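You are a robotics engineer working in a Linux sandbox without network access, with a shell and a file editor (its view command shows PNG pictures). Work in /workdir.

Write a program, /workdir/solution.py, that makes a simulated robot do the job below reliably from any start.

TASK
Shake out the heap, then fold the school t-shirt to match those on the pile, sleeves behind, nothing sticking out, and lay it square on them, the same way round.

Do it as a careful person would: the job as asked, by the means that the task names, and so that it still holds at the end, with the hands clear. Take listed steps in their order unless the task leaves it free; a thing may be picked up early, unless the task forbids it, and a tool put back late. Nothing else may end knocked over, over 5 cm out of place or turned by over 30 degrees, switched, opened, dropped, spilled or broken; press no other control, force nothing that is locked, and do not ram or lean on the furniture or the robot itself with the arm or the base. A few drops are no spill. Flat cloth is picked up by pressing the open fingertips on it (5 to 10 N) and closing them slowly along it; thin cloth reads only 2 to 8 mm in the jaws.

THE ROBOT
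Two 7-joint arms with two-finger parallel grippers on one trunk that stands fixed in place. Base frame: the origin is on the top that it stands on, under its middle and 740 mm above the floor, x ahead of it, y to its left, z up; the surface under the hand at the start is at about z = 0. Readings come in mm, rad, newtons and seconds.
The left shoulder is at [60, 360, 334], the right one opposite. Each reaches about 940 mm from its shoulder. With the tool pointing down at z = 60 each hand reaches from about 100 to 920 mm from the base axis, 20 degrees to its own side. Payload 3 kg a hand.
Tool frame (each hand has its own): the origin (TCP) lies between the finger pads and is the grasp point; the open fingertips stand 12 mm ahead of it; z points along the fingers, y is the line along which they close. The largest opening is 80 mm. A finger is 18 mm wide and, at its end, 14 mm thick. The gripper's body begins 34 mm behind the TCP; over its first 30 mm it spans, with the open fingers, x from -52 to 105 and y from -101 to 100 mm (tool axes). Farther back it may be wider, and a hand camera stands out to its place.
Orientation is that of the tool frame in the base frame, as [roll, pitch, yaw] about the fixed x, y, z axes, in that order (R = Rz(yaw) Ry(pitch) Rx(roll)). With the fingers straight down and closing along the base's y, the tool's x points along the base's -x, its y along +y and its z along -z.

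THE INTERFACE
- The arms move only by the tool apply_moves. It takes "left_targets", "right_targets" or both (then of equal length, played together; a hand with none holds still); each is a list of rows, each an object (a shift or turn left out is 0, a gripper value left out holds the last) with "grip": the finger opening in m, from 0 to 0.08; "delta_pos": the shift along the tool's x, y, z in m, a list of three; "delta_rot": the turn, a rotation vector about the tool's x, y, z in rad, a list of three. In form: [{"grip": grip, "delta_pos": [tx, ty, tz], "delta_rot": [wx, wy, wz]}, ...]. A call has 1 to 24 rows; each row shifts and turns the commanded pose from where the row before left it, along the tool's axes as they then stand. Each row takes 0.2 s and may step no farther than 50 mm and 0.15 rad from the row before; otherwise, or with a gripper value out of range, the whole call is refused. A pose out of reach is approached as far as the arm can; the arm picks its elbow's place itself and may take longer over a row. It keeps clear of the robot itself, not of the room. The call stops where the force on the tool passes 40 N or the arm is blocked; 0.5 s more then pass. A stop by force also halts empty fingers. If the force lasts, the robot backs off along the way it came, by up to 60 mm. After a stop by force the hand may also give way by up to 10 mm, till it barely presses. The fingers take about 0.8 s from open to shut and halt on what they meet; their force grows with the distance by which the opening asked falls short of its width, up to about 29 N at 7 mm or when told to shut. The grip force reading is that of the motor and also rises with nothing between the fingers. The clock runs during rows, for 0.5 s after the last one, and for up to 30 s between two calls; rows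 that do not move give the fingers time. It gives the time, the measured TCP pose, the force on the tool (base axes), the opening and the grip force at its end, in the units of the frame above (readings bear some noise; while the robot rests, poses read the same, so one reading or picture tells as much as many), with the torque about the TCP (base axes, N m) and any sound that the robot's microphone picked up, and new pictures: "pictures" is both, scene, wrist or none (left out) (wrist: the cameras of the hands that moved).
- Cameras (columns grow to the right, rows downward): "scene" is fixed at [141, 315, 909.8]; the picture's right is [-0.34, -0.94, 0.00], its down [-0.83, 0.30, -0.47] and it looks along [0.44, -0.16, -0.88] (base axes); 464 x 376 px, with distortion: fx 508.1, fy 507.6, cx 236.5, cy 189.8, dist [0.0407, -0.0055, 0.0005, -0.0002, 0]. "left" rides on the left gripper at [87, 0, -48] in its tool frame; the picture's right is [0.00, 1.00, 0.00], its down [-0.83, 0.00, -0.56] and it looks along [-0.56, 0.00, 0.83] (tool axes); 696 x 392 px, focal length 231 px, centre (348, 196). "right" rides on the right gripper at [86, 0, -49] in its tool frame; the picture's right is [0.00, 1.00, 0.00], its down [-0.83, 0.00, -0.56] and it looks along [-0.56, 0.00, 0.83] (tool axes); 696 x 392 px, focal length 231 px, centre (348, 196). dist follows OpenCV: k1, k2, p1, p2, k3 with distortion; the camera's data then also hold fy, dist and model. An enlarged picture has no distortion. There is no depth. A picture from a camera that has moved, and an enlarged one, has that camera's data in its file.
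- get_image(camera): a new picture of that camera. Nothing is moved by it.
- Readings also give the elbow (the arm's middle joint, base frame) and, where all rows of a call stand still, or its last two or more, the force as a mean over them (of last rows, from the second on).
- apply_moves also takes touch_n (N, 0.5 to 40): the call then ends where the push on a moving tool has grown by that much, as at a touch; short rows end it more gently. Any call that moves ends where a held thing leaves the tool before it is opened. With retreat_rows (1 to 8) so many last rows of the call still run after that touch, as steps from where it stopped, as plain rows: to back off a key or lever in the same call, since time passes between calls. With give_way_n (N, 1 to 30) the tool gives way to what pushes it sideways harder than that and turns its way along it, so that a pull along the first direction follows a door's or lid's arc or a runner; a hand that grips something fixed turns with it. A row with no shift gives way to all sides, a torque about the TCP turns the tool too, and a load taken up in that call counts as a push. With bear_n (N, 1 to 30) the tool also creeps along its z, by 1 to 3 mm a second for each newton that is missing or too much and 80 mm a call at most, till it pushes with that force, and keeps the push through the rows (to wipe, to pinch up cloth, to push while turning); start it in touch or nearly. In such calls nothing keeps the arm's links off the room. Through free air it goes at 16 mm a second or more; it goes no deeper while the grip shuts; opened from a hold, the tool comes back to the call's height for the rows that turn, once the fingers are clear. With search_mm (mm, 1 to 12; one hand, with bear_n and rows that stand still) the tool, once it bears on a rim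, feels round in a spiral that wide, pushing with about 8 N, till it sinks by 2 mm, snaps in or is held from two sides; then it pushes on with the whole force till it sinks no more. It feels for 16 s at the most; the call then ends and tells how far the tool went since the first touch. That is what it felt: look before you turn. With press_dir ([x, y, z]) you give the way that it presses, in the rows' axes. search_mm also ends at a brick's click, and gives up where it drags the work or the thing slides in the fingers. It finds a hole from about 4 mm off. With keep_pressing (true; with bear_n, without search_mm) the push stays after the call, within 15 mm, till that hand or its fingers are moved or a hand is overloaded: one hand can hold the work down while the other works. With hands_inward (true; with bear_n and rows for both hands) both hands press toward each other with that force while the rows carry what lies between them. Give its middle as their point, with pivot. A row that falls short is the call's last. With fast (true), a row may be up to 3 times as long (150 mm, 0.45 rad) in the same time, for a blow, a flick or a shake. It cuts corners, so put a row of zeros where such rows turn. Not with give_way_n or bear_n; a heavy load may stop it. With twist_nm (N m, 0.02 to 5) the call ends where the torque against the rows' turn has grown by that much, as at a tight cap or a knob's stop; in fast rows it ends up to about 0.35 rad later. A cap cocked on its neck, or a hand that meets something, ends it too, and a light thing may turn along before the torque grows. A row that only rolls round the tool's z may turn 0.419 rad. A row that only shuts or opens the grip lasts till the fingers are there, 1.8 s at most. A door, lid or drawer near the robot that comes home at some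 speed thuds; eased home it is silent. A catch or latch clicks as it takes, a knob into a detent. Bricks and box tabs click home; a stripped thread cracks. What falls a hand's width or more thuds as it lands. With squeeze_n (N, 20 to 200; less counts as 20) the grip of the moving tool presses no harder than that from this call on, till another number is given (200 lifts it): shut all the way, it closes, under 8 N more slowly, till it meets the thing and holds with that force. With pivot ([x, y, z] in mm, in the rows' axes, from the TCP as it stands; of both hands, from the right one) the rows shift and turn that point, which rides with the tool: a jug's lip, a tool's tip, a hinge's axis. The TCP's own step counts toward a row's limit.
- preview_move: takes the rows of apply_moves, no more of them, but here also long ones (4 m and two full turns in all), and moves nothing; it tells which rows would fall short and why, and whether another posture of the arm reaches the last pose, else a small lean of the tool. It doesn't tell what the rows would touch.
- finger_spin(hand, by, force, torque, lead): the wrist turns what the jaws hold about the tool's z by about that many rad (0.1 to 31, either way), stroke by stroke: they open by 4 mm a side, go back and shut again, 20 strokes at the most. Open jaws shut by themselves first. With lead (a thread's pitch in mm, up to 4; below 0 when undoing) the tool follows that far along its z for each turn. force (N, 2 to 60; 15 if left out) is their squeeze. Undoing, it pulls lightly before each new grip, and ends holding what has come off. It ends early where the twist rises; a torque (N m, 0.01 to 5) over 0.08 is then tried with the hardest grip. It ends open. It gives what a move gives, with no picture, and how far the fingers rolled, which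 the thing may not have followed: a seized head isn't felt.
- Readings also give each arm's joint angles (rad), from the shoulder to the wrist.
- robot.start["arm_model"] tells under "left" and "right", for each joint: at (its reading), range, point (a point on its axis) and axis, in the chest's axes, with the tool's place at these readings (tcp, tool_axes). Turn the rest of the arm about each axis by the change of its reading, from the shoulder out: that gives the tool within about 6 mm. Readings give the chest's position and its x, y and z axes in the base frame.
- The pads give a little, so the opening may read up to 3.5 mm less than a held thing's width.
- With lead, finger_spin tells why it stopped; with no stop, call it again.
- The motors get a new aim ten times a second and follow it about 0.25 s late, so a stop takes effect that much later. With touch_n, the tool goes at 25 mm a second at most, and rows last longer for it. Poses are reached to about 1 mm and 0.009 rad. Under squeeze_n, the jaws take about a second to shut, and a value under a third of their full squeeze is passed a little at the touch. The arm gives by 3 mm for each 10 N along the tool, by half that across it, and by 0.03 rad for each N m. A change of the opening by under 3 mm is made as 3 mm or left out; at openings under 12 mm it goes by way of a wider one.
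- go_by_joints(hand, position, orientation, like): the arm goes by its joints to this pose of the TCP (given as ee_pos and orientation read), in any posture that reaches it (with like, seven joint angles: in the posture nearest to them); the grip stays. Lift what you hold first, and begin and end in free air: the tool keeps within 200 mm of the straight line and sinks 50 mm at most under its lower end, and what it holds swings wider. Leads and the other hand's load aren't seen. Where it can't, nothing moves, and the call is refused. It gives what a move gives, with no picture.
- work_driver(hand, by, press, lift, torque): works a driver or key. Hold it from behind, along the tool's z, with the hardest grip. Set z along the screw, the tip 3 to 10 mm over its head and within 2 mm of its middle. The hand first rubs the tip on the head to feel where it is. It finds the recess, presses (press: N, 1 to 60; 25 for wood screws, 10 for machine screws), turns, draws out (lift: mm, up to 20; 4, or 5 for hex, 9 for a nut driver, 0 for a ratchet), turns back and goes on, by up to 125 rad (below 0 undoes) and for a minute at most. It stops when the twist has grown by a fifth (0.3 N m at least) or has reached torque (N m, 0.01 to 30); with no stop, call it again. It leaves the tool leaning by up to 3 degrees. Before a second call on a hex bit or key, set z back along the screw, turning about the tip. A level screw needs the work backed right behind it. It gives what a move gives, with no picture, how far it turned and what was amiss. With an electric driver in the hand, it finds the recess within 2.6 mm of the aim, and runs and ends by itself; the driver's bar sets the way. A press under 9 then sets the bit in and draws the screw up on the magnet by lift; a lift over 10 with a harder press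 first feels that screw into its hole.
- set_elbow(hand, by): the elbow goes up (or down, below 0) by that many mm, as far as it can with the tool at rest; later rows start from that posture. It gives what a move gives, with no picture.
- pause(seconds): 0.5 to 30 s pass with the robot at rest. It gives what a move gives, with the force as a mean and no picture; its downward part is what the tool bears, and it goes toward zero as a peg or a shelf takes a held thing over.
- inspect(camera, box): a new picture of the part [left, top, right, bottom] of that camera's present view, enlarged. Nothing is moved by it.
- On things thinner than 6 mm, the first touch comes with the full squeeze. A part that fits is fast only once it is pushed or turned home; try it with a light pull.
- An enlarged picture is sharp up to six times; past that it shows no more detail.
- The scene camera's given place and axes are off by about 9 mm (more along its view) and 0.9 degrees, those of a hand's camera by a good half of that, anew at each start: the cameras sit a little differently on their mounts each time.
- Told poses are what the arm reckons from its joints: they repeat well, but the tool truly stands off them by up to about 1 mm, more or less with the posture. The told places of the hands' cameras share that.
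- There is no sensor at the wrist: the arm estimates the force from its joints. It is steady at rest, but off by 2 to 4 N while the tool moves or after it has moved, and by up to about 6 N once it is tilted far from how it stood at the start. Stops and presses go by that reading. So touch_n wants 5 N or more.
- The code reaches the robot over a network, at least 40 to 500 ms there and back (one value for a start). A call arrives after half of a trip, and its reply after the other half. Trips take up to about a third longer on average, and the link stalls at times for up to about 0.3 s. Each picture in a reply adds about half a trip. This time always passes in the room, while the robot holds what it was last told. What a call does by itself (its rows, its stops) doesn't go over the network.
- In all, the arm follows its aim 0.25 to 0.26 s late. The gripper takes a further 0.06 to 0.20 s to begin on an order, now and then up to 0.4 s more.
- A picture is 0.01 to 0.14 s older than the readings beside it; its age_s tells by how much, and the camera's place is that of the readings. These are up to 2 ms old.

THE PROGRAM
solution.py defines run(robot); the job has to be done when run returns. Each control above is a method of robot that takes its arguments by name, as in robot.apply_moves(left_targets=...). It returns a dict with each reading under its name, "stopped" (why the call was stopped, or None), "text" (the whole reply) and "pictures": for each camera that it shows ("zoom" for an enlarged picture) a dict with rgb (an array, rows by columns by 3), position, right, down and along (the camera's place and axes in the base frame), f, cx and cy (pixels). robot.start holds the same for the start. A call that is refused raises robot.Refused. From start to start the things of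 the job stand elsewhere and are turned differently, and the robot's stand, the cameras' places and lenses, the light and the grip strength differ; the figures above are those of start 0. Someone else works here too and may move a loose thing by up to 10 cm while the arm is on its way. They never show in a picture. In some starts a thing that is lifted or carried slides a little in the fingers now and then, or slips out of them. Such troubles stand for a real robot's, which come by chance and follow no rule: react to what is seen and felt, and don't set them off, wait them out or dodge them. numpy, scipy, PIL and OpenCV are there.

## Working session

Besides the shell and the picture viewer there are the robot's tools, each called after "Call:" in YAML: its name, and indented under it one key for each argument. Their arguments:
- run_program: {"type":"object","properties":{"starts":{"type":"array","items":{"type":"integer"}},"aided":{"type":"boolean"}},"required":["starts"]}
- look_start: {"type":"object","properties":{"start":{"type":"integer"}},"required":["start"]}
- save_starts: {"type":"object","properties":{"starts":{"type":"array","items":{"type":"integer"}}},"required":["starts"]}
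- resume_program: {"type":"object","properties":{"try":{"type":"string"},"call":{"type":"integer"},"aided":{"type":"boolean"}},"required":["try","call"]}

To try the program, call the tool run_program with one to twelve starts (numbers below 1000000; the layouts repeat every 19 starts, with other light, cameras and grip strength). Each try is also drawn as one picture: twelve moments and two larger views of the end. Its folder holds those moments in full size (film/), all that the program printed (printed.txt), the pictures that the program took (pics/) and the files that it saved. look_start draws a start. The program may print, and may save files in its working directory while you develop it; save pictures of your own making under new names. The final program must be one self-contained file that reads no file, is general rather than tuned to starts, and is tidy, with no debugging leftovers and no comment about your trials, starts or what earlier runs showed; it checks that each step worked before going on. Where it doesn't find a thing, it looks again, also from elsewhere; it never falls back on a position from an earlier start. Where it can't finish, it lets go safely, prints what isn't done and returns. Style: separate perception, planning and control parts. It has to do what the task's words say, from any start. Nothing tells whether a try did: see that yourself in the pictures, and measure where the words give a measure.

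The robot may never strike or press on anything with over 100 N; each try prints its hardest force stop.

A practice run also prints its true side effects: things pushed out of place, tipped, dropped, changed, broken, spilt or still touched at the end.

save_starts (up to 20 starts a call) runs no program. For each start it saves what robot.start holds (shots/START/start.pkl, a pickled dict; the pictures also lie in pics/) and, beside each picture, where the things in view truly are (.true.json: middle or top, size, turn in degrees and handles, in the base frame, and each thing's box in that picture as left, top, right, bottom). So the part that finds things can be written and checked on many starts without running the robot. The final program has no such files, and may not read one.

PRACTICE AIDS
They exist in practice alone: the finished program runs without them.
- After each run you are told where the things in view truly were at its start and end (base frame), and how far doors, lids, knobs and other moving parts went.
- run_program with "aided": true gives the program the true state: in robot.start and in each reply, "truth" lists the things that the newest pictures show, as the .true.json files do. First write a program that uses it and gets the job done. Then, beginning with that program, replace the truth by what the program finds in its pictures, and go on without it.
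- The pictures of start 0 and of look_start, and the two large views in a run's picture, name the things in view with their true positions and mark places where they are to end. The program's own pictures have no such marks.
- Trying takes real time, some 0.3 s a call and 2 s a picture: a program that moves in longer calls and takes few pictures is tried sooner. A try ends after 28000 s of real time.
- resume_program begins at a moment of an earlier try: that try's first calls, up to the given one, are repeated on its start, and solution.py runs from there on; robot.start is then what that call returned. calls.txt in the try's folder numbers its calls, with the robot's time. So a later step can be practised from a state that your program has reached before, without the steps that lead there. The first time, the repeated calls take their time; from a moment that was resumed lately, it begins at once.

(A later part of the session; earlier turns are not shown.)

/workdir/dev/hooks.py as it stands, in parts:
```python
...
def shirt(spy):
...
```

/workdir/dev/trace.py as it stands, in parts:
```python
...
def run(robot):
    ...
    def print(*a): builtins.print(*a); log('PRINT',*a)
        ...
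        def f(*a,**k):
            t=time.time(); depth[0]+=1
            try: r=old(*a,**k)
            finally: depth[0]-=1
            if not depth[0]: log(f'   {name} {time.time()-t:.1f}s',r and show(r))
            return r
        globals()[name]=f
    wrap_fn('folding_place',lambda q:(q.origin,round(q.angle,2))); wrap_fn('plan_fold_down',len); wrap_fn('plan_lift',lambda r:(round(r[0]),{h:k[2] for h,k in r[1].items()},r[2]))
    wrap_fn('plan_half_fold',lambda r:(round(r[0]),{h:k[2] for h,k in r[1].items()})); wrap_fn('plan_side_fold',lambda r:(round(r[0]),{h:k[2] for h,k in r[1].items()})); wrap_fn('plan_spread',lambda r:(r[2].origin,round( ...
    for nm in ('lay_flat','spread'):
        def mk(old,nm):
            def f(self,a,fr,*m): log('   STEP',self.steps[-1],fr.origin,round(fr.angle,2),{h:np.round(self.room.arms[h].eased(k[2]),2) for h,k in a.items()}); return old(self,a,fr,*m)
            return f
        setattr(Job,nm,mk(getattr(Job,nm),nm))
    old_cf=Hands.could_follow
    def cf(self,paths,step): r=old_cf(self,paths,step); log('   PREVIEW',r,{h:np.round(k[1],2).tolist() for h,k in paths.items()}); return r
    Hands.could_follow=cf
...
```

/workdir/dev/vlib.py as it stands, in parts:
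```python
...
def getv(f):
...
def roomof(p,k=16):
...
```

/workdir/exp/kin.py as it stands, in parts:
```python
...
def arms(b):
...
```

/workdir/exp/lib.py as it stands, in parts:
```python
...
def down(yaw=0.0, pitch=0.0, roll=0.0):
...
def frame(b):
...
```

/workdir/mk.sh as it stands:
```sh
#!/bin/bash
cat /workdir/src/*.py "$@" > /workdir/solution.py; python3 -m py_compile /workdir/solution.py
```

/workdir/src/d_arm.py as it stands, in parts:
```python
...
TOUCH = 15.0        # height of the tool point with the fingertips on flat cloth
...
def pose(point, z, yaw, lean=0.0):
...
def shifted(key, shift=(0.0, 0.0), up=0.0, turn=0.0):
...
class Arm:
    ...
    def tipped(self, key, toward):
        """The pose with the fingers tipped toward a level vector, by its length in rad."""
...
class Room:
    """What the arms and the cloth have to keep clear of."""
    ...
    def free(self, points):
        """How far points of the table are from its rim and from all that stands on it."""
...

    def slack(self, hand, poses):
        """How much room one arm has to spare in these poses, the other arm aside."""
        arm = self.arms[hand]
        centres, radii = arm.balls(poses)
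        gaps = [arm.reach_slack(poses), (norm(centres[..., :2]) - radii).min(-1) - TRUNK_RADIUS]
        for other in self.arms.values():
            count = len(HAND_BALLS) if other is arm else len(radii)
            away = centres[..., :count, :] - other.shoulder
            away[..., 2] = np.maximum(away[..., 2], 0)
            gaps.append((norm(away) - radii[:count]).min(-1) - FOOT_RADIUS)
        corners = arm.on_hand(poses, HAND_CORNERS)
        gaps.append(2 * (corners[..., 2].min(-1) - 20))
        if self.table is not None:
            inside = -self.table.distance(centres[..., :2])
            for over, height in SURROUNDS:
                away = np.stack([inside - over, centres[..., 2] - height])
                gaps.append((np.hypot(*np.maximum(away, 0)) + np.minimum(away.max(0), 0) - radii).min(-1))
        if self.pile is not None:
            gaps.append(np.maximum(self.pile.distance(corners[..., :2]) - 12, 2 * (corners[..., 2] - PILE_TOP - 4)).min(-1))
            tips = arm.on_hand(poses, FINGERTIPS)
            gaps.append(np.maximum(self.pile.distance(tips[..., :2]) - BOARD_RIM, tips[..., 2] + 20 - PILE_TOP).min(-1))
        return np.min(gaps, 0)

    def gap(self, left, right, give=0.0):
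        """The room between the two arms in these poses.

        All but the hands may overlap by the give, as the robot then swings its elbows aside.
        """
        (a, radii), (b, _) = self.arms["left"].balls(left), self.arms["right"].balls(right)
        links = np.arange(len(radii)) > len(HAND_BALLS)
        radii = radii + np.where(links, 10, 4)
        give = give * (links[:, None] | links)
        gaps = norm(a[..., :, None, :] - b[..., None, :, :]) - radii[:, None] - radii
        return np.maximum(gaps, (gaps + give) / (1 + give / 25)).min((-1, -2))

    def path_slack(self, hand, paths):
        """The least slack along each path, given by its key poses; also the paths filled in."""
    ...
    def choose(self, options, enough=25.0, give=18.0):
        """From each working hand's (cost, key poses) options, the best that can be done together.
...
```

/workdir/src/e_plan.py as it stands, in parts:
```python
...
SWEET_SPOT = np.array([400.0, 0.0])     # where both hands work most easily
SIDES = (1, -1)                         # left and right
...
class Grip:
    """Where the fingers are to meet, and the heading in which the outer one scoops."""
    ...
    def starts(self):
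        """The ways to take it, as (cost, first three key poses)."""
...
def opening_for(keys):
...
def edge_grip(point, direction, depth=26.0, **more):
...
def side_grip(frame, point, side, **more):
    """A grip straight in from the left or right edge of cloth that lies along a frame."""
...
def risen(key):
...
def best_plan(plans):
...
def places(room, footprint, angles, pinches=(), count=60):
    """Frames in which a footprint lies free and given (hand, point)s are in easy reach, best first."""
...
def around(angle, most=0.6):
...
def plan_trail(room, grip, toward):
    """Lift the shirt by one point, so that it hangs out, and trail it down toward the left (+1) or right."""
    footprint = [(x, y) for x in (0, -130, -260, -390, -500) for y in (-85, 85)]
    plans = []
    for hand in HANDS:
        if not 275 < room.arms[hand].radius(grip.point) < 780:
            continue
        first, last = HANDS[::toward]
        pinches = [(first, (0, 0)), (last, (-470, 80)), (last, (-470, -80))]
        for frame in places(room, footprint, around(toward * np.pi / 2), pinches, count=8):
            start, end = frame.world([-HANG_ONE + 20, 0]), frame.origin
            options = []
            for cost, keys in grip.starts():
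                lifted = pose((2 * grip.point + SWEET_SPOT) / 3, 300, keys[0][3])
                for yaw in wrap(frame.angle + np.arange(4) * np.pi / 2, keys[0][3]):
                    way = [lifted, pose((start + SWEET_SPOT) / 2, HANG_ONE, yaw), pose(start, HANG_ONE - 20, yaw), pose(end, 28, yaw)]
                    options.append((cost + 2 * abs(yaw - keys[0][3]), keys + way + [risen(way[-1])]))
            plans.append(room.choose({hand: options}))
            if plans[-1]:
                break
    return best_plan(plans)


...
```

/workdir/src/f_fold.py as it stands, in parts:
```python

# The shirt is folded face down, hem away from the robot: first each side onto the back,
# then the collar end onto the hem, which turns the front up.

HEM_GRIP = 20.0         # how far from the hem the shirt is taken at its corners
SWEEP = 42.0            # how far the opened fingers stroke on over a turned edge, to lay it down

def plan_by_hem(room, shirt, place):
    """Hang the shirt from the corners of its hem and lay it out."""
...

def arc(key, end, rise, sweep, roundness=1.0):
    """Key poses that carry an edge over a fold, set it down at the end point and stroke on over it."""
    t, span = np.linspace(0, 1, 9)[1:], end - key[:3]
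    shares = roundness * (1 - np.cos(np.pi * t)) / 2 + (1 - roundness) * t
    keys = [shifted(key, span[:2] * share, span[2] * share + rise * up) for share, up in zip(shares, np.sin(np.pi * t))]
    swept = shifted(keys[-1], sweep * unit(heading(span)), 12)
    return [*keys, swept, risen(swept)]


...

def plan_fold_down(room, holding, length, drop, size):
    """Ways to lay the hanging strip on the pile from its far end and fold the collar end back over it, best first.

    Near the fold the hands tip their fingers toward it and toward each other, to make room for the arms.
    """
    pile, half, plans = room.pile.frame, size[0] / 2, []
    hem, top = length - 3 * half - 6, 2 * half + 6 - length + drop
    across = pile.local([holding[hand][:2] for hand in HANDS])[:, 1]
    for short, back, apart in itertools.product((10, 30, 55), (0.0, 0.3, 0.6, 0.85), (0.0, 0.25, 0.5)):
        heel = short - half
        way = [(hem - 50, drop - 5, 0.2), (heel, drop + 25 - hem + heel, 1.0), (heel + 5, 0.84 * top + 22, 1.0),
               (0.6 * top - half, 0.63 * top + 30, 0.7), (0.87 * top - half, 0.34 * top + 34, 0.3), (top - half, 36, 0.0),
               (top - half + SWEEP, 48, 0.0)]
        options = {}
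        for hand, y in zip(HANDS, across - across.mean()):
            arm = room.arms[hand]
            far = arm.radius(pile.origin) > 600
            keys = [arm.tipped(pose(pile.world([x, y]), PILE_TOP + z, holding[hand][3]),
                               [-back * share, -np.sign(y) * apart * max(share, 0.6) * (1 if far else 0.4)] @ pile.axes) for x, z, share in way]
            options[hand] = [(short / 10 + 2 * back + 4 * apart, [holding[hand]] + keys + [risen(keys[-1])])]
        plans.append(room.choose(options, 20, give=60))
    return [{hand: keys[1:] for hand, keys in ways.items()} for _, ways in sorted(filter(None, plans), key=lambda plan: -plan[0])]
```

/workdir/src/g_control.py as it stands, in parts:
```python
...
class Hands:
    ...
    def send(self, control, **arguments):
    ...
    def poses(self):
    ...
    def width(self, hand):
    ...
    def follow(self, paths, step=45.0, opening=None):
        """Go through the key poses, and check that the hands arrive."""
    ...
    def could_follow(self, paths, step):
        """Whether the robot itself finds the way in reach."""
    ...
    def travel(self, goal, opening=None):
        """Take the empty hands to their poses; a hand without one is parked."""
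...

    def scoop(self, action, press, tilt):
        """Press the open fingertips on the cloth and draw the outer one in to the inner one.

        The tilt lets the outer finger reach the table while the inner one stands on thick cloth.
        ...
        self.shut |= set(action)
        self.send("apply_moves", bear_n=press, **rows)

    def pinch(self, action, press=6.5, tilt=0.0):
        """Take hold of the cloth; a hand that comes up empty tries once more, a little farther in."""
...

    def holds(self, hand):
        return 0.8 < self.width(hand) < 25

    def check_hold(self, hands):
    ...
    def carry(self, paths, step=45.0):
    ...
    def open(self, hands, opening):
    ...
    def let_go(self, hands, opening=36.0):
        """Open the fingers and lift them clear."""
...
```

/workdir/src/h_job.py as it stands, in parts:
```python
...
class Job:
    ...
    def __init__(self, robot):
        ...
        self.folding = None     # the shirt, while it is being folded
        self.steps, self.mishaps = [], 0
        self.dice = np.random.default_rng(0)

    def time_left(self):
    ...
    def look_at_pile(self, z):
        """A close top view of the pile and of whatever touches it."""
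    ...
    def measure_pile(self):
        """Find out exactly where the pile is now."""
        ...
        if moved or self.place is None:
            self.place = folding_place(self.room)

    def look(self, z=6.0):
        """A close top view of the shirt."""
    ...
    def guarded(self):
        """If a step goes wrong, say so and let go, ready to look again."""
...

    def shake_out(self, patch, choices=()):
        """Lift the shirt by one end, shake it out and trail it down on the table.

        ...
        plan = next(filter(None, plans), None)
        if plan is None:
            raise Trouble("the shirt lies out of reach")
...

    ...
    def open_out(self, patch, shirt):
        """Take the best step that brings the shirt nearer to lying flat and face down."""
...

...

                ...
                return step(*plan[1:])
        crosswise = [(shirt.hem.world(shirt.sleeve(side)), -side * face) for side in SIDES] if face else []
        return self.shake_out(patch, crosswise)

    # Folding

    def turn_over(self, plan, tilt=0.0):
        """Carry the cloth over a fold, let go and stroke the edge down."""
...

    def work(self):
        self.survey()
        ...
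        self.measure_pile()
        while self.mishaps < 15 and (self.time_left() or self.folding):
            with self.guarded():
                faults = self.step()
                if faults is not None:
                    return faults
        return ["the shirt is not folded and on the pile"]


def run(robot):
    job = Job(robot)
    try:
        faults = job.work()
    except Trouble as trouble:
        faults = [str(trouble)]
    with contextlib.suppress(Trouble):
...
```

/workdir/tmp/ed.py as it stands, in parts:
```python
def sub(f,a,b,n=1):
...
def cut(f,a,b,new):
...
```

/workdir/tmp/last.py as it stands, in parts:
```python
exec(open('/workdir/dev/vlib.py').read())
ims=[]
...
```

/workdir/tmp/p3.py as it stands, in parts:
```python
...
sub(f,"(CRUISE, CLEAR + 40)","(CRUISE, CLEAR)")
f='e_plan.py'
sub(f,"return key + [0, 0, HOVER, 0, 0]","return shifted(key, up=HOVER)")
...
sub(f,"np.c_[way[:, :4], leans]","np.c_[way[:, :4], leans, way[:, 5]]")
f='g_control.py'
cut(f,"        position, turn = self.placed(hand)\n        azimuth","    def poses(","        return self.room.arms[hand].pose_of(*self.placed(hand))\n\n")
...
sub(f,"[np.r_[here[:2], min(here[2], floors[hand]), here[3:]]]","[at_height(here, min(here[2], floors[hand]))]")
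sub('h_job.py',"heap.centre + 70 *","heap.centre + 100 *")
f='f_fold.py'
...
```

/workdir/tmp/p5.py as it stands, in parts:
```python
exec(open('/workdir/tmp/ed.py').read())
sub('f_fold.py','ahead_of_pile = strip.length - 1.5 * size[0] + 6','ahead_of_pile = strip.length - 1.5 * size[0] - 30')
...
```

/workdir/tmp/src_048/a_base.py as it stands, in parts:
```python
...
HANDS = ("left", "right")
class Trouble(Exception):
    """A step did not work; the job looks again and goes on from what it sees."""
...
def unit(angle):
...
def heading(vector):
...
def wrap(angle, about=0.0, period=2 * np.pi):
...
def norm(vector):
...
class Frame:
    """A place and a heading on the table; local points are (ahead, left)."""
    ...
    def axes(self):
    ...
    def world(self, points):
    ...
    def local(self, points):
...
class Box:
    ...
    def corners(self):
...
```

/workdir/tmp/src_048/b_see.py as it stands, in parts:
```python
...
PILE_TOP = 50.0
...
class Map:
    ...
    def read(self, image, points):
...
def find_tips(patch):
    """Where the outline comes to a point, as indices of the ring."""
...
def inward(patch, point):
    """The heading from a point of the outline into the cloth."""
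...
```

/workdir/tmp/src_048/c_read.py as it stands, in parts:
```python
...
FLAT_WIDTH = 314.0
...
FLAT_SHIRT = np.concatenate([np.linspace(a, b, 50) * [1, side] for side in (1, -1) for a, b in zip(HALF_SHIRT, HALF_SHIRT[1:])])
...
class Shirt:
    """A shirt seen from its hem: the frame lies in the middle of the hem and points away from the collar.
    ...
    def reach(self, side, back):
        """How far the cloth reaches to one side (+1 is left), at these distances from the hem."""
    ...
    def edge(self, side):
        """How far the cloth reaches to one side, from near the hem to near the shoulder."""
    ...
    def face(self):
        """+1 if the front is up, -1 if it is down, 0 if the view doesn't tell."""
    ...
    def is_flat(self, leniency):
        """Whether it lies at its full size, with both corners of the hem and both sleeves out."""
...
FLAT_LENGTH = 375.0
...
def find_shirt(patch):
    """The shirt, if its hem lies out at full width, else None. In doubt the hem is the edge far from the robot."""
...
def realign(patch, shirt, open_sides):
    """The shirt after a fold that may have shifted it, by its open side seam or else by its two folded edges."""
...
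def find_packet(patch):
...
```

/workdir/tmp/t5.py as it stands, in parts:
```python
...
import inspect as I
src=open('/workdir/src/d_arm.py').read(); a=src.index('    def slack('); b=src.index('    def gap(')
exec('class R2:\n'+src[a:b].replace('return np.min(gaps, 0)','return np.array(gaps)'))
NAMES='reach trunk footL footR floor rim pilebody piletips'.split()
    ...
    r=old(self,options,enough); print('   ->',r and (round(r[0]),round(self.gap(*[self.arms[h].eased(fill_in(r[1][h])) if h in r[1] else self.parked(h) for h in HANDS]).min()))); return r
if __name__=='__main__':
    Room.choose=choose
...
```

```bash
cd /workdir; cat tmp/ed.py; python3 - <<'E'
exec(open('tmp/ed.py').read())
f='src/f_fold.py'
cut(f,'def arc(key','def plan_fold_down','''def arc(key, end, rise, sweep):
    """Key poses that carry an edge over a fold, set it down at the end point and stroke on over it."""
    t, span = np.linspace(0, np.pi, 9)[1:], end - key[:3]
    keys = [shifted(key, span[:2] * share, span[2] * share + rise * up) for share, up in zip((1 - np.cos(t)) / 2, np.sin(t))]
    swept = shifted(keys[-1], sweep * unit(heading(span)), 12)
    return [*keys, swept, risen(swept)]


def plan_side_fold(room, shirt, side, line):
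    """Fold one side onto the back, so far from the shirt's axis, by a point near the hem and by the sleeve."""
    hem, corner, sleeve = shirt.hem, shirt.corner(side), shirt.sleeve(side)
    back = HEM_GRIP - min(corner[0], 0)
    sleeve = [sleeve[0] + 8, side * shirt.reach(side, -sleeve[0] - 8)]
    choices = [[(0.0, side_grip(hem, (-back, side * max(shirt.reach(side, back + 6), abs(corner[1]))), side, depth=24, leeway=0.5, opening=36))],
               [(0.2 * (depth - 26), side_grip(hem, sleeve, side, depth=depth, leeway=1.0, opening=40))
                for depth in np.arange(26, max(abs(sleeve[1]) - 170, 27), 18)]]
    ways = [[], []]
    for way, grips, sweep in zip(ways, choices, (SWEEP, 0.0)):
        for extra, grip in grips:
            back, out = hem.local(grip.point)
            end = np.r_[hem.world([back, 2 * side * line - out]), 25]
            way += [(cost / 2 + extra, keys + arc(keys[2], end, 0.4 * norm(end[:2] - grip.point), sweep)) for cost, keys in grip.starts()]
    return best_plan(room.choose(dict(zip(hands, ways)), 15) for hands in (HANDS, HANDS[::-1]))


def plan_lift(room, strip, size):
    """Take the strip by its shoulders and hang it over the far end of the pile; gives also how far it hangs down."""
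    hem, pile, ways = strip.hem, room.pile.frame, []
    across = np.array([side * min(strip.reach(side, strip.length - 50) - 18, 74) for side in SIDES])
    across += np.array(SIDES) * max(HANDS_APART - across[0] + across[1], 0) / 2
    backs = [max(strip.end(y), 4 - strip.length) + 28 for y in across]
    drop, turn = -np.mean(backs), wrap(pile.angle - hem.angle)
    ahead_of_pile = strip.length - 1.5 * size[0] - 30
    for hand, grip_at, y in zip(HANDS, backs, across):
        ways.append([])
        for cost, keys in Grip(hem.world([grip_at, y]), hem.angle, leeway=0.27, opening=42, height=TOUCH + 3).starts():
            keys += [pose(hem.world([grip_at + ahead, y]), z, keys[2][3]) for ahead, z in ((30, 110), (140, 280), (290, drop + 40))]
            last = pose(pile.world([ahead_of_pile, y]), PILE_TOP + drop + 42, keys[2][3] + turn)
            ways[-1] += [(cost + 10 * back, keys + [room.arms[hand].tipped(last, -back * pile.axes[0])]) for back in (0, 0.3, 0.6)]
    plan = room.choose(dict(zip(HANDS, ways)), 15)
    return plan and (*plan, drop)


def folding_place(room, size):
    """The frame for the hem of the flat shirt that leaves the hands most room for all folds."""
    def shirt_at(hem, ahead):
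        return Shirt(None, Frame(hem.world([ahead, 0]), hem.angle), FLAT_WIDTH)

    planners = [lambda hem: plan_by_hem(room, shirt_at(hem, 0), hem),
                lambda hem: plan_side_fold(room, shirt_at(hem, 0), -1, size[1] / 2),
                lambda hem: plan_side_fold(room, shirt_at(hem, 0), 1, size[1] / 2),
                lambda hem: plan_lift(room, shirt_at(hem, -15), size)]
    pinches = [("left", (0, 135)), ("right", (0, -135)), ("left", (-400, 78)), ("right", (-400, -78))]
    rated = []
    for hem in places(room, FLAT_SHIRT[::25], around(0.0, 0.3), pinches, count=50):
        merits = [plan[0] for plan in itertools.takewhile(bool, (planner(hem) for planner in planners))]
        if len(merits) == len(planners):
            rated.append((min(merits) + 0.1 * sum(merits) - 10 * abs(hem.angle) + min(room.free(hem.world(FLAT_SHIRT)).min(), 20) / 2, hem))
        if len(rated) == 10:
            break
    if not rated:
        raise Trouble("no room on the table to lay the shirt out")
    return best_plan(rated)[1]


''')
sub(f,'''# The shirt is folded face down, hem away from the robot: first each side onto the back,
# then the collar end onto the hem, which turns the front up.''','''# The shirt is folded face down, hem away from the robot: first each side onto the back, which makes
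# a strip. That is hung from its shoulders and doubled as it is laid on the pile, which turns the front up.''')
sub(f,'SWEEP = 42.0            # how far the opened fingers stroke on over a turned edge, to lay it down','''SWEEP = 25.0            # how far the opened fingers stroke on over a turned edge, to lay it down
HANDS_APART = 134.0     # how near the hands may come, side by side''')
sub(f,"(top - half + SWEEP, 48, 0.0)]","(top - half + 42, 48, 0.0)]")
sub(f,"for hand, y in zip(HANDS, across - across.mean()):","for hand, y in zip(HANDS, across):")
E
grep -n "def plan_fold_down" src/f_fold.py
```

```text
def sub(f,a,b,n=1):
    f='/workdir/src/'+f; s=open(f).read(); assert s.count(a)>=1,(f,a); open(f,'w').write(s.replace(a,b) if n==0 else s.replace(a,b,n))
def cut(f,a,b,new):
    f='/workdir/src/'+f; s=open(f).read(); i=s.index(a); j=s.index(b,i) if b else len(s); open(f,'w').write(s[:i]+new+s[j:])
116:def plan_fold_down(room, holding, length, drop, size):Traceback (most recent call last):
  File "<stdin>", line 3, in <module>
  File "<string>", line 4, in cut
FileNotFoundError: [Errno 2] No such file or directory: '/workdir/src/src/f_fold.py'
```

```bash
cd /workdir; python3 - <<'E'
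exec(open('tmp/ed.py').read())
f='f_fold.py'
cut(f,'def arc(key','def plan_fold_down','''def arc(key, end, rise, sweep):
    """Key poses that carry an edge over a fold, set it down at the end point and stroke on over it."""
    t, span = np.linspace(0, np.pi, 9)[1:], end - key[:3]
    keys = [shifted(key, span[:2] * share, span[2] * share + rise * up) for share, up in zip((1 - np.cos(t)) / 2, np.sin(t))]
    swept = shifted(keys[-1], sweep * unit(heading(span)), 12)
    return [*keys, swept, risen(swept)]


def plan_side_fold(room, shirt, side, line):
    """Fold one side onto the back, so far from the shirt's axis, by a point near the hem and by the sleeve."""
    hem, corner, sleeve = shirt.hem, shirt.corner(side), shirt.sleeve(side)
    back = HEM_GRIP - min(corner[0], 0)
    sleeve = [sleeve[0] + 8, side * shirt.reach(side, -sleeve[0] - 8)]
    choices = [[(0.0, side_grip(hem, (-back, side * max(shirt.reach(side, back + 6), abs(corner[1]))), side, depth=24, leeway=0.5, opening=36))],
               [(0.2 * (depth - 26), side_grip(hem, sleeve, side, depth=depth, leeway=1.0, opening=40))
                for depth in np.arange(26, max(abs(sleeve[1]) - 170, 27), 18)]]
    ways = [[], []]
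    for way, grips, sweep in zip(ways, choices, (SWEEP, 0.0)):
        for extra, grip in grips:
            back, out = hem.local(grip.point)
            end = np.r_[hem.world([back, 2 * side * line - out]), 25]
            way += [(cost / 2 + extra, keys + arc(keys[2], end, 0.4 * norm(end[:2] - grip.point), sweep)) for cost, keys in grip.starts()]
    return best_plan(room.choose(dict(zip(hands, ways)), 15) for hands in (HANDS, HANDS[::-1]))


def plan_lift(room, strip, size):
    """Take the strip by its shoulders and hang it over the far end of the pile; gives also how far it hangs down."""
    hem, pile, ways = strip.hem, room.pile.frame, []
    across = np.array([side * min(strip.reach(side, strip.length - 50) - 18, 74) for side in SIDES])
    across += np.array(SIDES) * max(HANDS_APART - across[0] + across[1], 0) / 2
    backs = [max(strip.end(y), 4 - strip.length) + 28 for y in across]
    drop, turn = -np.mean(backs), wrap(pile.angle - hem.angle)
    ahead_of_pile = strip.length - 1.5 * size[0] - 30
    for hand, grip_at, y in zip(HANDS, backs, across):
        ways.append([])
        for cost, keys in Grip(hem.world([grip_at, y]), hem.angle, leeway=0.27, opening=42, height=TOUCH + 3).starts():
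            keys += [pose(hem.world([grip_at + ahead, y]), z, keys[2][3]) for ahead, z in ((30, 110), (140, 280), (290, drop + 40))]
            last = pose(pile.world([ahead_of_pile, y]), PILE_TOP + drop + 42, keys[2][3] + turn)
            ways[-1] += [(cost + 10 * back, keys + [room.arms[hand].tipped(last, -back * pile.axes[0])]) for back in (0, 0.3, 0.6)]
    plan = room.choose(dict(zip(HANDS, ways)), 15)
    return plan and (*plan, drop)


def folding_place(room, size):
    """The frame for the hem of the flat shirt that leaves the hands most room for all folds."""
    def shirt_at(hem, ahead):
        return Shirt(None, Frame(hem.world([ahead, 0]), hem.angle), FLAT_WIDTH)

    planners = [lambda hem: plan_by_hem(room, shirt_at(hem, 0), hem),
                lambda hem: plan_side_fold(room, shirt_at(hem, 0), -1, size[1] / 2),
                lambda hem: plan_side_fold(room, shirt_at(hem, 0), 1, size[1] / 2),
                lambda hem: plan_lift(room, shirt_at(hem, -15), size)]
    pinches = [("left", (0, 135)), ("right", (0, -135)), ("left", (-400, 78)), ("right", (-400, -78))]
    rated = []
    for hem in places(room, FLAT_SHIRT[::25], around(0.0, 0.3), pinches, count=50):
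        merits = [plan[0] for plan in itertools.takewhile(bool, (planner(hem) for planner in planners))]
        if len(merits) == len(planners):
            rated.append((min(merits) + 0.1 * sum(merits) - 10 * abs(hem.angle) + min(room.free(hem.world(FLAT_SHIRT)).min(), 20) / 2, hem))
        if len(rated) == 10:
            break
    if not rated:
        raise Trouble("no room on the table to lay the shirt out")
    return best_plan(rated)[1]


''')
sub(f,'''# The shirt is folded face down, hem away from the robot: first each side onto the back,
# then the collar end onto the hem, which turns the front up.''','''# The shirt is folded face down, hem away from the robot: first each side onto the back, which makes
# a strip. That is hung from its shoulders and doubled as it is laid on the pile, which turns the front up.''')
sub(f,'SWEEP = 42.0            # how far the opened fingers stroke on over a turned edge, to lay it down','''SWEEP = 25.0            # how far the opened fingers stroke on over a turned edge, to lay it down
HANDS_APART = 134.0     # how near the hands may come, side by side''')
sub(f,"(top - half + SWEEP, 48, 0.0)]","(top - half + 42, 48, 0.0)]")
sub(f,"for hand, y in zip(HANDS, across - across.mean()):","for hand, y in zip(HANDS, across):")

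f='e_plan.py'
sub(f,"lifted = pose((2 * grip.point + SWEET_SPOT) / 3, 300, keys[0][3])",
"""lifted = pose(grip.point, 480, keys[0][3]) if grip.height > PILE_TOP else pose((2 * grip.point + SWEET_SPOT) / 3, 300, keys[0][3])""")

f='g_control.py'
cut(f,'    def pinch(self','    def holds(self','''    def pinch(self, action, tilt=0.0, least=0.8):
        """Take hold of the cloth; a hand that has too little of it tries once more, a little farther in."""
        self.travel({hand: keys[0] for hand, keys in action.items()}, {hand: opening_for(keys) for hand, keys in action.items()})
        self.scoop(action, tilt)
        again = {hand: keys + 0.4 * (keys[2] - keys[1]) for hand, keys in action.items() if self.width(hand) <= least}
        if again:
            self.follow({hand: [shifted(self.pose(hand), up=8)] for hand in again})
            self.let_go(again, max(map(opening_for, again.values())))
            self.scoop(again, tilt)
        self.check_hold(action)

''')
sub(f,"def scoop(self, action, press, tilt):","def scoop(self, action, tilt):")
sub(f,"bear_n=press,","bear_n=6.5,")

f='h_job.py'
sub(f,"self.place = folding_place(self.room)","self.place = folding_place(self.room, self.size)")
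sub(f,"        self.steps, self.mishaps = [], 0","        self.on_pile = False    # whether the shirt may lie on the pile\n        self.steps, self.mishaps = [], 0")
cut(f,'    def shake_out(self','        if plan is None:','''    def ends_to_take(self, patch):
        """Grips at the outermost points of the cloth; the more shakes have failed, the more by chance."""
        points = np.r_[patch.ring[find_tips(patch)], patch.ring[::40]]
        merit = norm(points - patch.centre) + self.dice.uniform(0, min(40 * self.steps.count("shake"), 150), len(points))
        return [(edge_grip(point, inward(patch, point)), -1) for point in points[np.argsort(-merit)][:12]]

    def shake_out(self, choices):
        """Lift the shirt by one point, shake it out and trail it down on the table.

        Each choice is a grip and the side on which it is to end; the first in reach is taken.
        """
        plan = next(filter(None, (plan_trail(self.room, grip, toward) for grip, toward in choices)), None)
''')
cut(f,'        crosswise = [','    # Folding','''        crosswise = [(edge_grip(point, inward(patch, point)), -side * face) for point, side in zip(sleeves, SIDES)] if face else []
        return self.shake_out(crosswise + self.ends_to_take(patch))

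''')
cut(f,'    def turn_over(self','    def work(self','''    def turn_over(self, plan):
        """Carry the cloth over a fold, let go and stroke the edge down."""
        if plan is None:
            raise Trouble("no room for the fold")
        self.hands.pinch(plan[1])
        self.hands.carry({hand: keys[3:-2] for hand, keys in plan[1].items()})
        self.hands.open(HANDS, 30)
        self.hands.follow({hand: keys[-2:] for hand, keys in plan[1].items()}, 25)

    def fold_line(self, shirt, side):
        """How far from the shirt's axis a side is to be folded; the second fold makes up for the first."""
        half, other = self.size[1] / 2 - 3, shirt.edge(-side)
        if other.max() < half + 40:
            half += np.clip((half - np.median(other)) / 2, -8, 8)
        return half

    def can_fold(self, shirt):
        return (all(plan_side_fold(self.room, shirt, side, self.fold_line(shirt, side)) for side in SIDES)
                and plan_lift(self.room, shirt, self.size))

    def fold(self, patch):
        """Make the next fold: a side onto the back or, after both, the last one onto the pile."""
        half, seen = self.size[1] / 2, Shirt(patch, self.folding.hem, self.folding.width)
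        open_sides = [side for side in SIDES if np.median(seen.edge(side)) > half + 35]
        fit = seen.length > FLAT_LENGTH and self.steps[-7:] != ["fold"] * 7
        shirt = realign(patch, seen, open_sides) if fit else seen
        if not fit or any(np.abs(shirt.edge(side) - half).max() > 30 for side in SIDES if side not in open_sides):
            self.folding = None
            return self.open_out(patch, find_shirt(patch))
        self.folding = shirt
        self.steps.append("fold")
        if not open_sides:
            return self.stack(shirt)
        side = max(open_sides, key=lambda side: shirt.edge(side).max())
        return self.turn_over(plan_side_fold(self.room, shirt, side, self.fold_line(shirt, side)))

    # Laying it on the pile

    def stack(self, strip):
        """Hang the strip from its shoulders and double it down onto the pile."""
        self.measure_pile()
        plan = plan_lift(self.room, strip, self.size)
        if plan is None:
            raise Trouble("no way to lift the shirt onto the pile")
        _, action, drop = plan
        self.hands.pinch(action, tilt=0.08, least=2.8)
        self.hands.carry({hand: keys[3:6] for hand, keys in action.items()}, 38)
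        self.on_pile = True
        self.hands.carry({hand: keys[6:] for hand, keys in action.items()}, 30)
        self.hands.send("pause", seconds=1.5)
        ways = plan_fold_down(self.room, self.hands.poses(), strip.length, drop, self.size)
        way = next((way for way in ways if self.hands.could_follow(way, 32)), None)
        if way is None:
            self.hands.carry({hand: [*keys[5:2:-1], shifted(keys[2], up=10)] for hand, keys in action.items()}, 30)
            self.on_pile = False
            raise Trouble("the arms can't reach down onto the pile")
        self.hands.carry({hand: keys[:-2] for hand, keys in way.items()}, 32)
        self.hands.open(HANDS, 30)
        self.hands.follow({hand: keys[-2:] for hand, keys in way.items()}, 25)
        self.steps.append("stack")

    def faults(self):
        """What is amiss with the shirt on the pile."""
        if self.steps[-1] != "stack":
            return ["the shirt is not folded"]
        top = find_packet(self.look_at_pile(PILE_TOP + 12))
        return top.faults(self.size) if top else ["the shirt is not folded"]

    def take_off(self):
        """Lift a shirt that has come to lie badly off the pile, to begin anew."""
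        pile = self.room.pile.frame
        self.folding = None
        for spot in ((60, 35), (0, -30), (-55, 30)):
            with self.guarded():
                self.shake_out([(Grip(pile.world(spot), pile.angle + np.pi, leeway=1.5, height=PILE_TOP + TOUCH + 12), -1)])
                break
        self.on_pile = False
        self.measure_pile()

    def step(self):
        """Look at the shirt on the table and take one step."""
        patch = self.look(10 if self.folding else 6)
        shirt = None if self.folding else find_shirt(patch)
        if self.steps and shirt and shirt.face() < 0 and shirt.is_flat(7 * self.steps.count("hem")) and self.can_fold(shirt):
            self.folding = shirt
            self.steps.append("flat")
        if self.folding:
            self.fold(patch)
        else:
            self.open_out(patch, shirt)

''')
cut(f,'        while self.mishaps < 15','def run(robot)','''        while self.mishaps < 15 and (self.time_left() or self.folding):
            with self.guarded():
                if not self.on_pile:
                    self.step()
                    continue
                faults = self.faults()
                if not (faults and self.time_left()):
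                    return faults
                print("Beginning anew:", ", ".join(faults))
                self.take_off()
        return ["the shirt is not folded and on the pile"]


''')
E
sed -i "s/wrap_fn('plan_half_fold',lambda r:(round(r\[0\]),{h:k\[2\] for h,k in r\[1\].items()})); //" dev/trace.py
./mk.sh; cat > tmp/t4.py <<'E'
exec(open('/workdir/dev/vlib.py').read())
import re,sys
def getroom(k):
    return roomof(getv(sorted(glob.glob(f'/workdir/runs/0*_start{k}/v01.pkl'))[-1]),k%19)
if __name__=='__main__':
  for k in map(int,sys.argv[1:]) if sys.argv[1:] else (0,2,3,4,5,6,7,8,9,10,12,13,14,15,16,17,18):
    try: room=getroom(k)
    except Exception as e: print(k,'noroom'); continue
    t=time.time(); size=np.array([224,188.])
    try: P=folding_place(room,size)
    except Trouble as e: print(k,e); continue
    out=f"{k} rim {room.table.corners()[:,0].max():.0f} pile {room.pile.frame.origin} {room.pile.frame.angle:.2f} place {P.origin} {P.angle:.2f} free {room.free(P.world(FLAT_SHIRT)).min():.0f} t{time.time()-t:.1f}"
    S=Shirt(None,P,314)
    sf=[plan_side_fold(room,S,s,90) for s in SIDES]; hf=plan_lift(room,S,size); dp=plan_by_hem(room,S,P)
    out+=f" folds {[x and round(x[0]) for x in sf+[hf,dp]]}"
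    print(out.replace('array','').replace('np.float64',''),flush=True)
E
python3 tmp/t4.py
```

```text
Traceback (most recent call last):
  File "/workdir/tmp/t4.py", line 10, in <module>
    try: P=folding_place(room,size)
           ~~~~~~~~~~~~~^^^^^^^^^^^
  File "<string>", line 981, in folding_place
  File "<string>", line 981, in <genexpr>
  File "<string>", line 977, in <lambda>
  File "<string>", line 955, in plan_lift
numpy._core._exceptions._UFuncOutputCastingError: Cannot cast ufunc 'add' output from dtype('float64') to dtype('int64') with casting rule 'same_kind'
```

```bash
cd /workdir; sed -i 's/strip.length - 50) - 18, 74) for/strip.length - 50) - 18, 74.0) for/' src/f_fold.py; ./mk.sh; python3 tmp/t4.py
```

```text
0 rim 725 pile [ 313.  -458.9] -0.15 place [621.7  -0. ] 0.00 free 88 t4.0 folds [15, 15, 12, 12]
2 no room on the table to lay the shirt out
3 rim 671 pile [ 286.6 -309.1] 0.29 place [573.8 -22.6] -0.15 free 11 t10.4 folds [15, -4, 3, -10]
4 no room on the table to lay the shirt out
5 rim 721 pile [ 342.3 -380.7] -0.06 place [603.8  82.6] 0.15 free 74 t3.9 folds [15, 12, 12, 14]
6 rim 713 pile [ 350.6 -396.1] 0.23 place [588.8 -52.6] -0.15 free 70 t5.0 folds [15, 12, 12, 15]
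7 no room on the table to lay the shirt out
8 rim 668 pile [ 304.5 -489. ] 0.45 place [573.8 -52.6] -0.15 free 53 t12.8 folds [15, 13, 6, 3]
9 rim 725 pile [ 335.7 -365.8] -0.02 place [603.8  82.6] 0.15 free 70 t5.1 folds [15, 10, 12, 18]
10 rim 715 pile [ 321.8 -320.9] -0.05 place [636.7  60. ] 0.00 free 49 t8.6 folds [15, -1, 9, 3]
12 rim 670 pile [ 300.4 -491. ] -0.16 place [573.8 -67.6] -0.15 free 58 t14.5 folds [15, 12, 11, -7]
13 rim 675 pile [ 298.7 -345.6] -0.25 place [591.7  45. ] 0.00 free 46 t11.5 folds [15, 8, 0, 3]
14 rim 705 pile [ 316.9 -438. ] -0.50 place [591.7  -0. ] 0.00 free 65 t5.9 folds [15, 10, 15, 9]
15 rim 670 pile [ 305.4 -519.7] 0.18 place [573.8 -67.6] -0.15 free 58 t13.9 folds [15, 12, 11, -7]
16 rim 710 pile [ 313.9 -459.5] -0.13 place [606.7 -30. ] 0.00 free 88 t7.0 folds [15, 10, 12, 3]
17 noroom
18 rim 721 pile [ 313.  -416.4] 0.11 place [588.8  52.6] 0.15 free 88 t3.8 folds [15, 13, 12, 9]
```

```bash
cd /workdir; cat > tmp/t14.py <<'E'
exec(open('/workdir/tmp/t4.py').read().split("if __name__")[0])
size=np.array([224,188.])
for k in map(int,sys.argv[1:]):
    room=getroom(k); print(k,room.table.corners().round().tolist(),room.pile.frame.origin,room.pile.frame.angle)
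    pinches = [("left", (0, 135)), ("right", (0, -135)), ("left", (-400, 78)), ("right", (-400, -78))]
    for hem in places(room, FLAT_SHIRT[::25], around(0.0, 0.3), pinches, count=24):
        S=Shirt(None,hem,314); S2=Shirt(None,Frame(hem.world([-15,0]),hem.angle),314)
        r=[plan_by_hem(room,S,hem),plan_side_fold(room,S,-1,94),plan_side_fold(room,S,1,94),plan_lift(room,S2,size)]
        print('  ',hem.origin,round(hem.angle,2),round(room.free(hem.world(FLAT_SHIRT)).min()),[x and round(x[0]) for x in r])
E
python3 tmp/t14.py 2 4 7
```

```text
2 [[663.0, 564.0], [-143.0, 571.0], [-153.0, -559.0], [653.0, -566.0]] [ 313.1 -306.4] -0.22484325471458694
   [456.7  -0. ] 0.0 -2 [4, None, None, None]
   [351.7  -0. ] 0.0 12 [-15, None, None, None]
   [348.8  52.6] 0.15 25 [6, None, None, None]
   [535.4 134.4] 0.3 14 [0, None, None, None]
   [558.8  82.6] 0.15 -1 [9, None, 13, 1]
   [453.8  67.6] 0.15 0 [10, None, None, None]
   [591.7  30. ] 0.0 -8 [-9, None, 15, 7]
   [381.7  -0. ] 0.0 -4 [None, None, None, None]
   [445.4 119.4] 0.3 -1 [10, None, None, None]
   [501.7  15. ] 0.0 -15 [6, None, None, None]
   [505.4 134.4] 0.3 8 [5, None, None, None]
   [411.7  -0. ] 0.0 -34 [0, None, None, None]
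   [528.8  82.6] 0.15 -8 [6, None, None, None]
   [573.8  -7.6] -0.15 -2 [-13, None, 11, None]
   [531.7  30. ] 0.0 -10 [-4, None, 4, None]
   [498.8 -37.6] -0.15 -9 [None, -6, -14, None]
   [498.8  67.6] 0.15 -16 [8, None, None, None]
   [561.7  30. ] 0.0 -15 [9, None, 15, -10]
   [543.8 -22.6] -0.15 -12 [-20, None, 15, None]
   [475.4 134.4] 0.3 2 [12, None, None, None]
   [591.7  60. ] 0.0 21 [-8, None, 15, None]
   [340.4 104.4] 0.3 22 [0, None, None, None]
   [378.8  52.6] 0.15 -4 [9, None, None, None]
   [550.4 -74.4] -0.3 -14 [-13, -6, 13, None]
4 [[670.0, 535.0], [-148.0, 542.0], [-158.0, -567.0], [660.0, -574.0]] [ 298.2 -291.2] 0.34378454270157505
   [475.4 119.4] 0.3 9 [11, None, None, None]
   [456.7  -0. ] 0.0 -14 [4, None, None, None]
   [576.7  30. ] 0.0 -4 [8, None, 15, -5]
   [516.7  15. ] 0.0 1 [12, None, None, None]
   [498.8  67.6] 0.15 5 [13, None, None, None]
   [348.8  52.6] 0.15 25 [4, None, None, None]
   [535.4 134.4] 0.3 3 [0, None, None, None]
   [558.8  82.6] 0.15 -1 [12, None, 13, -2]
   [468.8  52.6] 0.15 1 [8, None, None, None]
   [558.8 -22.6] -0.15 -10 [0, None, 15, None]
   [546.7  15. ] 0.0 -8 [14, None, 15, None]
   [486.7  15. ] 0.0 1 [7, None, None, None]
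   [505.4 119.4] 0.3 -1 [1, None, None, None]
   [528.8  67.6] 0.15 -5 [8, None, None, None]
   [445.4 119.4] 0.3 -1 [10, None, None, None]
   [438.8  67.6] 0.15 -15 [6, None, None, None]
   [426.7  -0. ] 0.0 -31 [None, None, None, None]
   [606.7  30. ] 0.0 -14 [-17, None, 7, 8]
   [591.7  60. ] 0.0 20 [-7, -4, 15, None]
   [340.4 104.4] 0.3 22 [0, None, None, None]
   [378.8  52.6] 0.15 -4 [6, None, None, None]
   [468.8 -37.6] -0.15 -34 [None, None, None, None]
   [385.4 119.4] 0.3 -25 [13, None, None, None]
   [528.8 -22.6] -0.15 -14 [-16, -1, 14, None]
7 [[668.0, 504.0], [-146.0, 497.0], [-137.0, -614.0], [677.0, -606.0]] [ 306.7 -317.7] 0.12141544224031574
   [535.4 119.4] 0.3 20 [-5, None, None, None]
   [561.7  15. ] 0.0 9 [16, None, 15, None]
   [558.8  67.6] 0.15 11 [12, None, 11, None]
   [558.8 -37.6] -0.15 11 [5, None, 15, -8]
   [486.7  -0. ] 0.0 7 [5, None, None, None]
   [591.7  15. ] 0.0 5 [3, None, 15, 12]
   [505.4 119.4] 0.3 24 [4, None, None, None]
   [528.8  67.6] 0.15 15 [9, None, None, None]
   [456.7  -0. ] 0.0 -2 [4, None, None, None]
   [531.7  15. ] 0.0 13 [10, None, 4, None]
   [351.7  -0. ] 0.0 26 [None, None, None, None]
   [498.8 -52.6] -0.15 -8 [-8, -8, -5, None]
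   [475.4 119.4] 0.3 26 [11, None, None, None]
   [498.8  52.6] 0.15 4 [11, None, None, None]
   [591.7  45. ] 0.0 35 [3, None, 15, -11]
   [528.8 -52.6] -0.15 -3 [-5, None, 15, None]
   [348.8  52.6] 0.15 25 [5, None, None, None]
   [468.8  52.6] 0.15 8 [10, None, None, None]
   [550.4 -74.4] -0.3 -5 [-11, 9, 13, None]
   [381.7  -0. ] 0.0 -4 [None, None, None, None]
   [445.4 119.4] 0.3 -1 [10, None, None, None]
   [573.8  97.6] 0.15 39 [13, None, 15, -15]
   [438.8  67.6] 0.15 -15 [10, None, None, None]
   [411.7  -0. ] 0.0 -34 [4, None, None, None]
```

```bash
cd /workdir; sed -i 's/depth=depth, leeway=1.0, opening=40/depth=depth, leeway=np.pi \/ 2, opening=40/' src/f_fold.py; ./mk.sh; python3 tmp/t4.py 2 3 4 7 10 13;  python3 tmp/t14.py 2 4 | grep -v "None, None, None"
```

```text
2 no room on the table to lay the shirt out
3 rim 671 pile [ 286.6 -309.1] 0.29 place [576.7  30. ] 0.00 free 12 t11.7 folds [15, -9, 4, 9]
4 no room on the table to lay the shirt out
7 rim 677 pile [ 306.7 -317.7] 0.12 place [591.7  45. ] 0.00 free 35 t13.3 folds [15, -1, -3, 3]
10 rim 715 pile [ 321.8 -320.9] -0.05 place [636.7  60. ] 0.00 free 49 t8.8 folds [15, 1, 9, 3]
13 rim 675 pile [ 298.7 -345.6] -0.25 place [588.8  67.6] 0.15 free 31 t13.4 folds [15, -5, 12, -6]
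2 [[663.0, 564.0], [-143.0, 571.0], [-153.0, -559.0], [653.0, -566.0]] [ 313.1 -306.4] -0.22484325471458694
   [558.8  82.6] 0.15 -1 [9, None, 13, 1]
   [591.7  30. ] 0.0 -8 [-9, None, 15, 7]
   [501.7  15. ] 0.0 -15 [6, -7, None, None]
   [573.8  -7.6] -0.15 -2 [-13, None, 11, None]
   [531.7  30. ] 0.0 -10 [-4, None, 4, None]
   [498.8 -37.6] -0.15 -9 [None, -6, -13, None]
   [561.7  30. ] 0.0 -15 [9, None, 15, -10]
   [543.8 -22.6] -0.15 -12 [-20, None, 15, None]
   [591.7  60. ] 0.0 21 [-8, 0, 15, None]
   [550.4 -74.4] -0.3 -14 [-13, -8, 13, None]
4 [[670.0, 535.0], [-148.0, 542.0], [-158.0, -567.0], [660.0, -574.0]] [ 298.2 -291.2] 0.34378454270157505
   [576.7  30. ] 0.0 -4 [8, None, 15, -5]
   [558.8  82.6] 0.15 -1 [12, None, 13, -2]
   [558.8 -22.6] -0.15 -10 [0, None, 15, None]
   [546.7  15. ] 0.0 -8 [14, None, 15, None]
   [486.7  15. ] 0.0 1 [7, -7, None, None]
   [606.7  30. ] 0.0 -14 [-17, None, 7, 8]
   [591.7  60. ] 0.0 20 [-7, 0, 15, None]
   [528.8 -22.6] -0.15 -14 [-16, 0, 14, None]
```

```bash
cd /workdir; cat > tmp/t15.py <<'E'
exec(open('/workdir/tmp/t4.py').read().split("if __name__")[0])
import inspect
size=np.array([224,188.])
src=open('/workdir/src/d_arm.py').read(); body=src[src.index('    def slack(self'):src.index('    def gap(self')].replace('return np.min(gaps, 0)','return np.array(gaps)').replace('def slack','def parts')
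exec('class X:\n'+body); Room.parts=X.parts
NAMES=['reach','trunk','footL','footR','table','rim','things','pileBody','pileTips']
WHY=[]
old=Room.choose
def ch(self,options,*a,**k):
    r=old(self,options,*a,**k); w={}; D={}
    for h,o in options.items():
        s,d=self.path_slack(h,np.array([x[1] for x in o])); i=s.argmax(); p=self.parts(h,d[i]); j=np.unravel_index(p.argmin(),p.shape)
        w[h[0]]=(round(s[i]),NAMES[j[0]] if s[i]!=-50 else 'tip/jump',round(j[1]/3,1)); D[h]=d[s>0]
    if len(D)==2 and all(len(d) for d in D.values()): w['gap']=round(self.gap(D['left'][:60,None],D['right'][None,:60],18).min(-1).max())
    WHY.append(w); return r
Room.choose=ch
def why(f,*a):
    WHY.clear(); r=f(*a); return (r and round(r[0])),list(WHY)
if __name__=='__main__':
  room=getroom(int(sys.argv[1]))
  for s in sys.argv[2:]:
    x,y,a=map(float,s.split(',')); hem=Frame(np.array([x,y]),a); S=Shirt(None,hem,314); S2=Shirt(None,Frame(hem.world([-15,0]),hem.angle),314)
    print(s); print('  R',why(plan_side_fold,room,S,-1,94)); print('  L',why(plan_side_fold,room,S,1,94)); print('  lift',why(plan_lift,room,S2,size)); print('  hem',why(plan_by_hem,room,S,hem)[0])
E
python3 tmp/t15.py 2 592,30,0 592,45,0 580,100,0.15 560,160,0.3 560,130,0.3 530,200,0.45 | sed 's/np.float64//g'
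```

```text
592,30,0
  R (None, [{'l': (13, 'rim', (1.0)), 'r': (-10, 'pileBody', (1.3))}, {'r': (13, 'rim', (1.0)), 'l': (-10, 'pileBody', (1.3))}])
  L (15, [{'l': (15, 'rim', (10.7)), 'r': (49, 'trunk', (4.7)), 'gap': 56}, {'r': (15, 'rim', (10.7)), 'l': (19, 'reach', (2.0)), 'gap': 16}])
  lift (7, [{'l': (34, 'reach', (1.0)), 'r': (30, 'trunk', (0.0)), 'gap': 11}])
  hem -9
592,45,0
  R (-10, [{'l': (13, 'rim', (1.0)), 'r': (-6, 'pileBody', (1.0))}, {'r': (13, 'rim', (1.0)), 'l': (1, 'pileBody', (2.0)), 'gap': 6}])
  L (15, [{'l': (15, 'rim', (10.7)), 'r': (48, 'trunk', (5.0)), 'gap': 54}, {'r': (15, 'rim', (10.7)), 'l': (25, 'reach', (2.7)), 'gap': 13}])
  lift (-8, [{'l': (18, 'reach', (2.0)), 'r': (20, 'trunk', (0.0)), 'gap': 2}])
  hem -9
580,100,0.15
  R (None, [{'l': (6, 'rim', (2.0)), 'r': (-6, 'pileBody', (1.0))}, {'r': (6, 'rim', (2.0)), 'l': (14, 'pileBody', (2.0)), 'gap': -4}])
  L (15, [{'l': (32, 'rim', (11.0)), 'r': (29, 'trunk', (4.0)), 'gap': 66}, {'r': (32, 'rim', (11.0)), 'l': (-50, 'tip/jump', (2.0))}])
  lift (None, [{'l': (21, 'reach', (1.3)), 'r': (27, 'trunk', (0.0)), 'gap': -4}])
  hem -10
560,160,0.3
  R (-2, [{'l': (5, 'rim', (1.0)), 'r': (9, 'reach', (0.0)), 'gap': 80}, {'r': (5, 'rim', (1.0)), 'l': (37, 'pileBody', (1.3)), 'gap': -16}])
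  L (5, [{'l': (56, 'rim', (11.0)), 'r': (8, 'trunk', (4.0)), 'gap': 62}, {'r': (30, 'reach', (0.3)), 'l': (-50, 'tip/jump', (2.0))}])
  lift (None, [{'l': (18, 'reach', (1.0)), 'r': (29, 'trunk', (1.7)), 'gap': -10}])
  hem None
560,130,0.3
  R (None, [{'l': (5, 'rim', (1.0)), 'r': (-3, 'pileBody', (1.0))}, {'r': (5, 'rim', (1.0)), 'l': (7, 'pileBody', (2.0)), 'gap': -22}])
  L (2, [{'l': (56, 'rim', (11.0)), 'r': (6, 'trunk', (3.0)), 'gap': 75}, {'r': (47, 'reach', (1.0)), 'l': (-50, 'tip/jump', (2.0))}])
  lift (7, [{'l': (11, 'trunk', (0.0)), 'r': (24, 'pileBody', (1.0)), 'gap': 16}])
  hem None
530,200,0.45
  R (8, [{'l': (17, 'rim', (2.0)), 'r': (24, 'pileBody', (1.0)), 'gap': 81}, {'r': (17, 'rim', (2.0)), 'l': (46, 'pileBody', (2.0)), 'gap': -30}])
  L (None, [{'l': (58, 'table', (1.0)), 'r': (-18, 'trunk', (3.0))}, {'r': (32, 'reach', (1.0)), 'l': (-50, 'tip/jump', (1.3))}])
  lift (None, [{'l': (-4, 'trunk', (0.0)), 'r': (36, 'pileBody', (1.7))}])
  hem None
```

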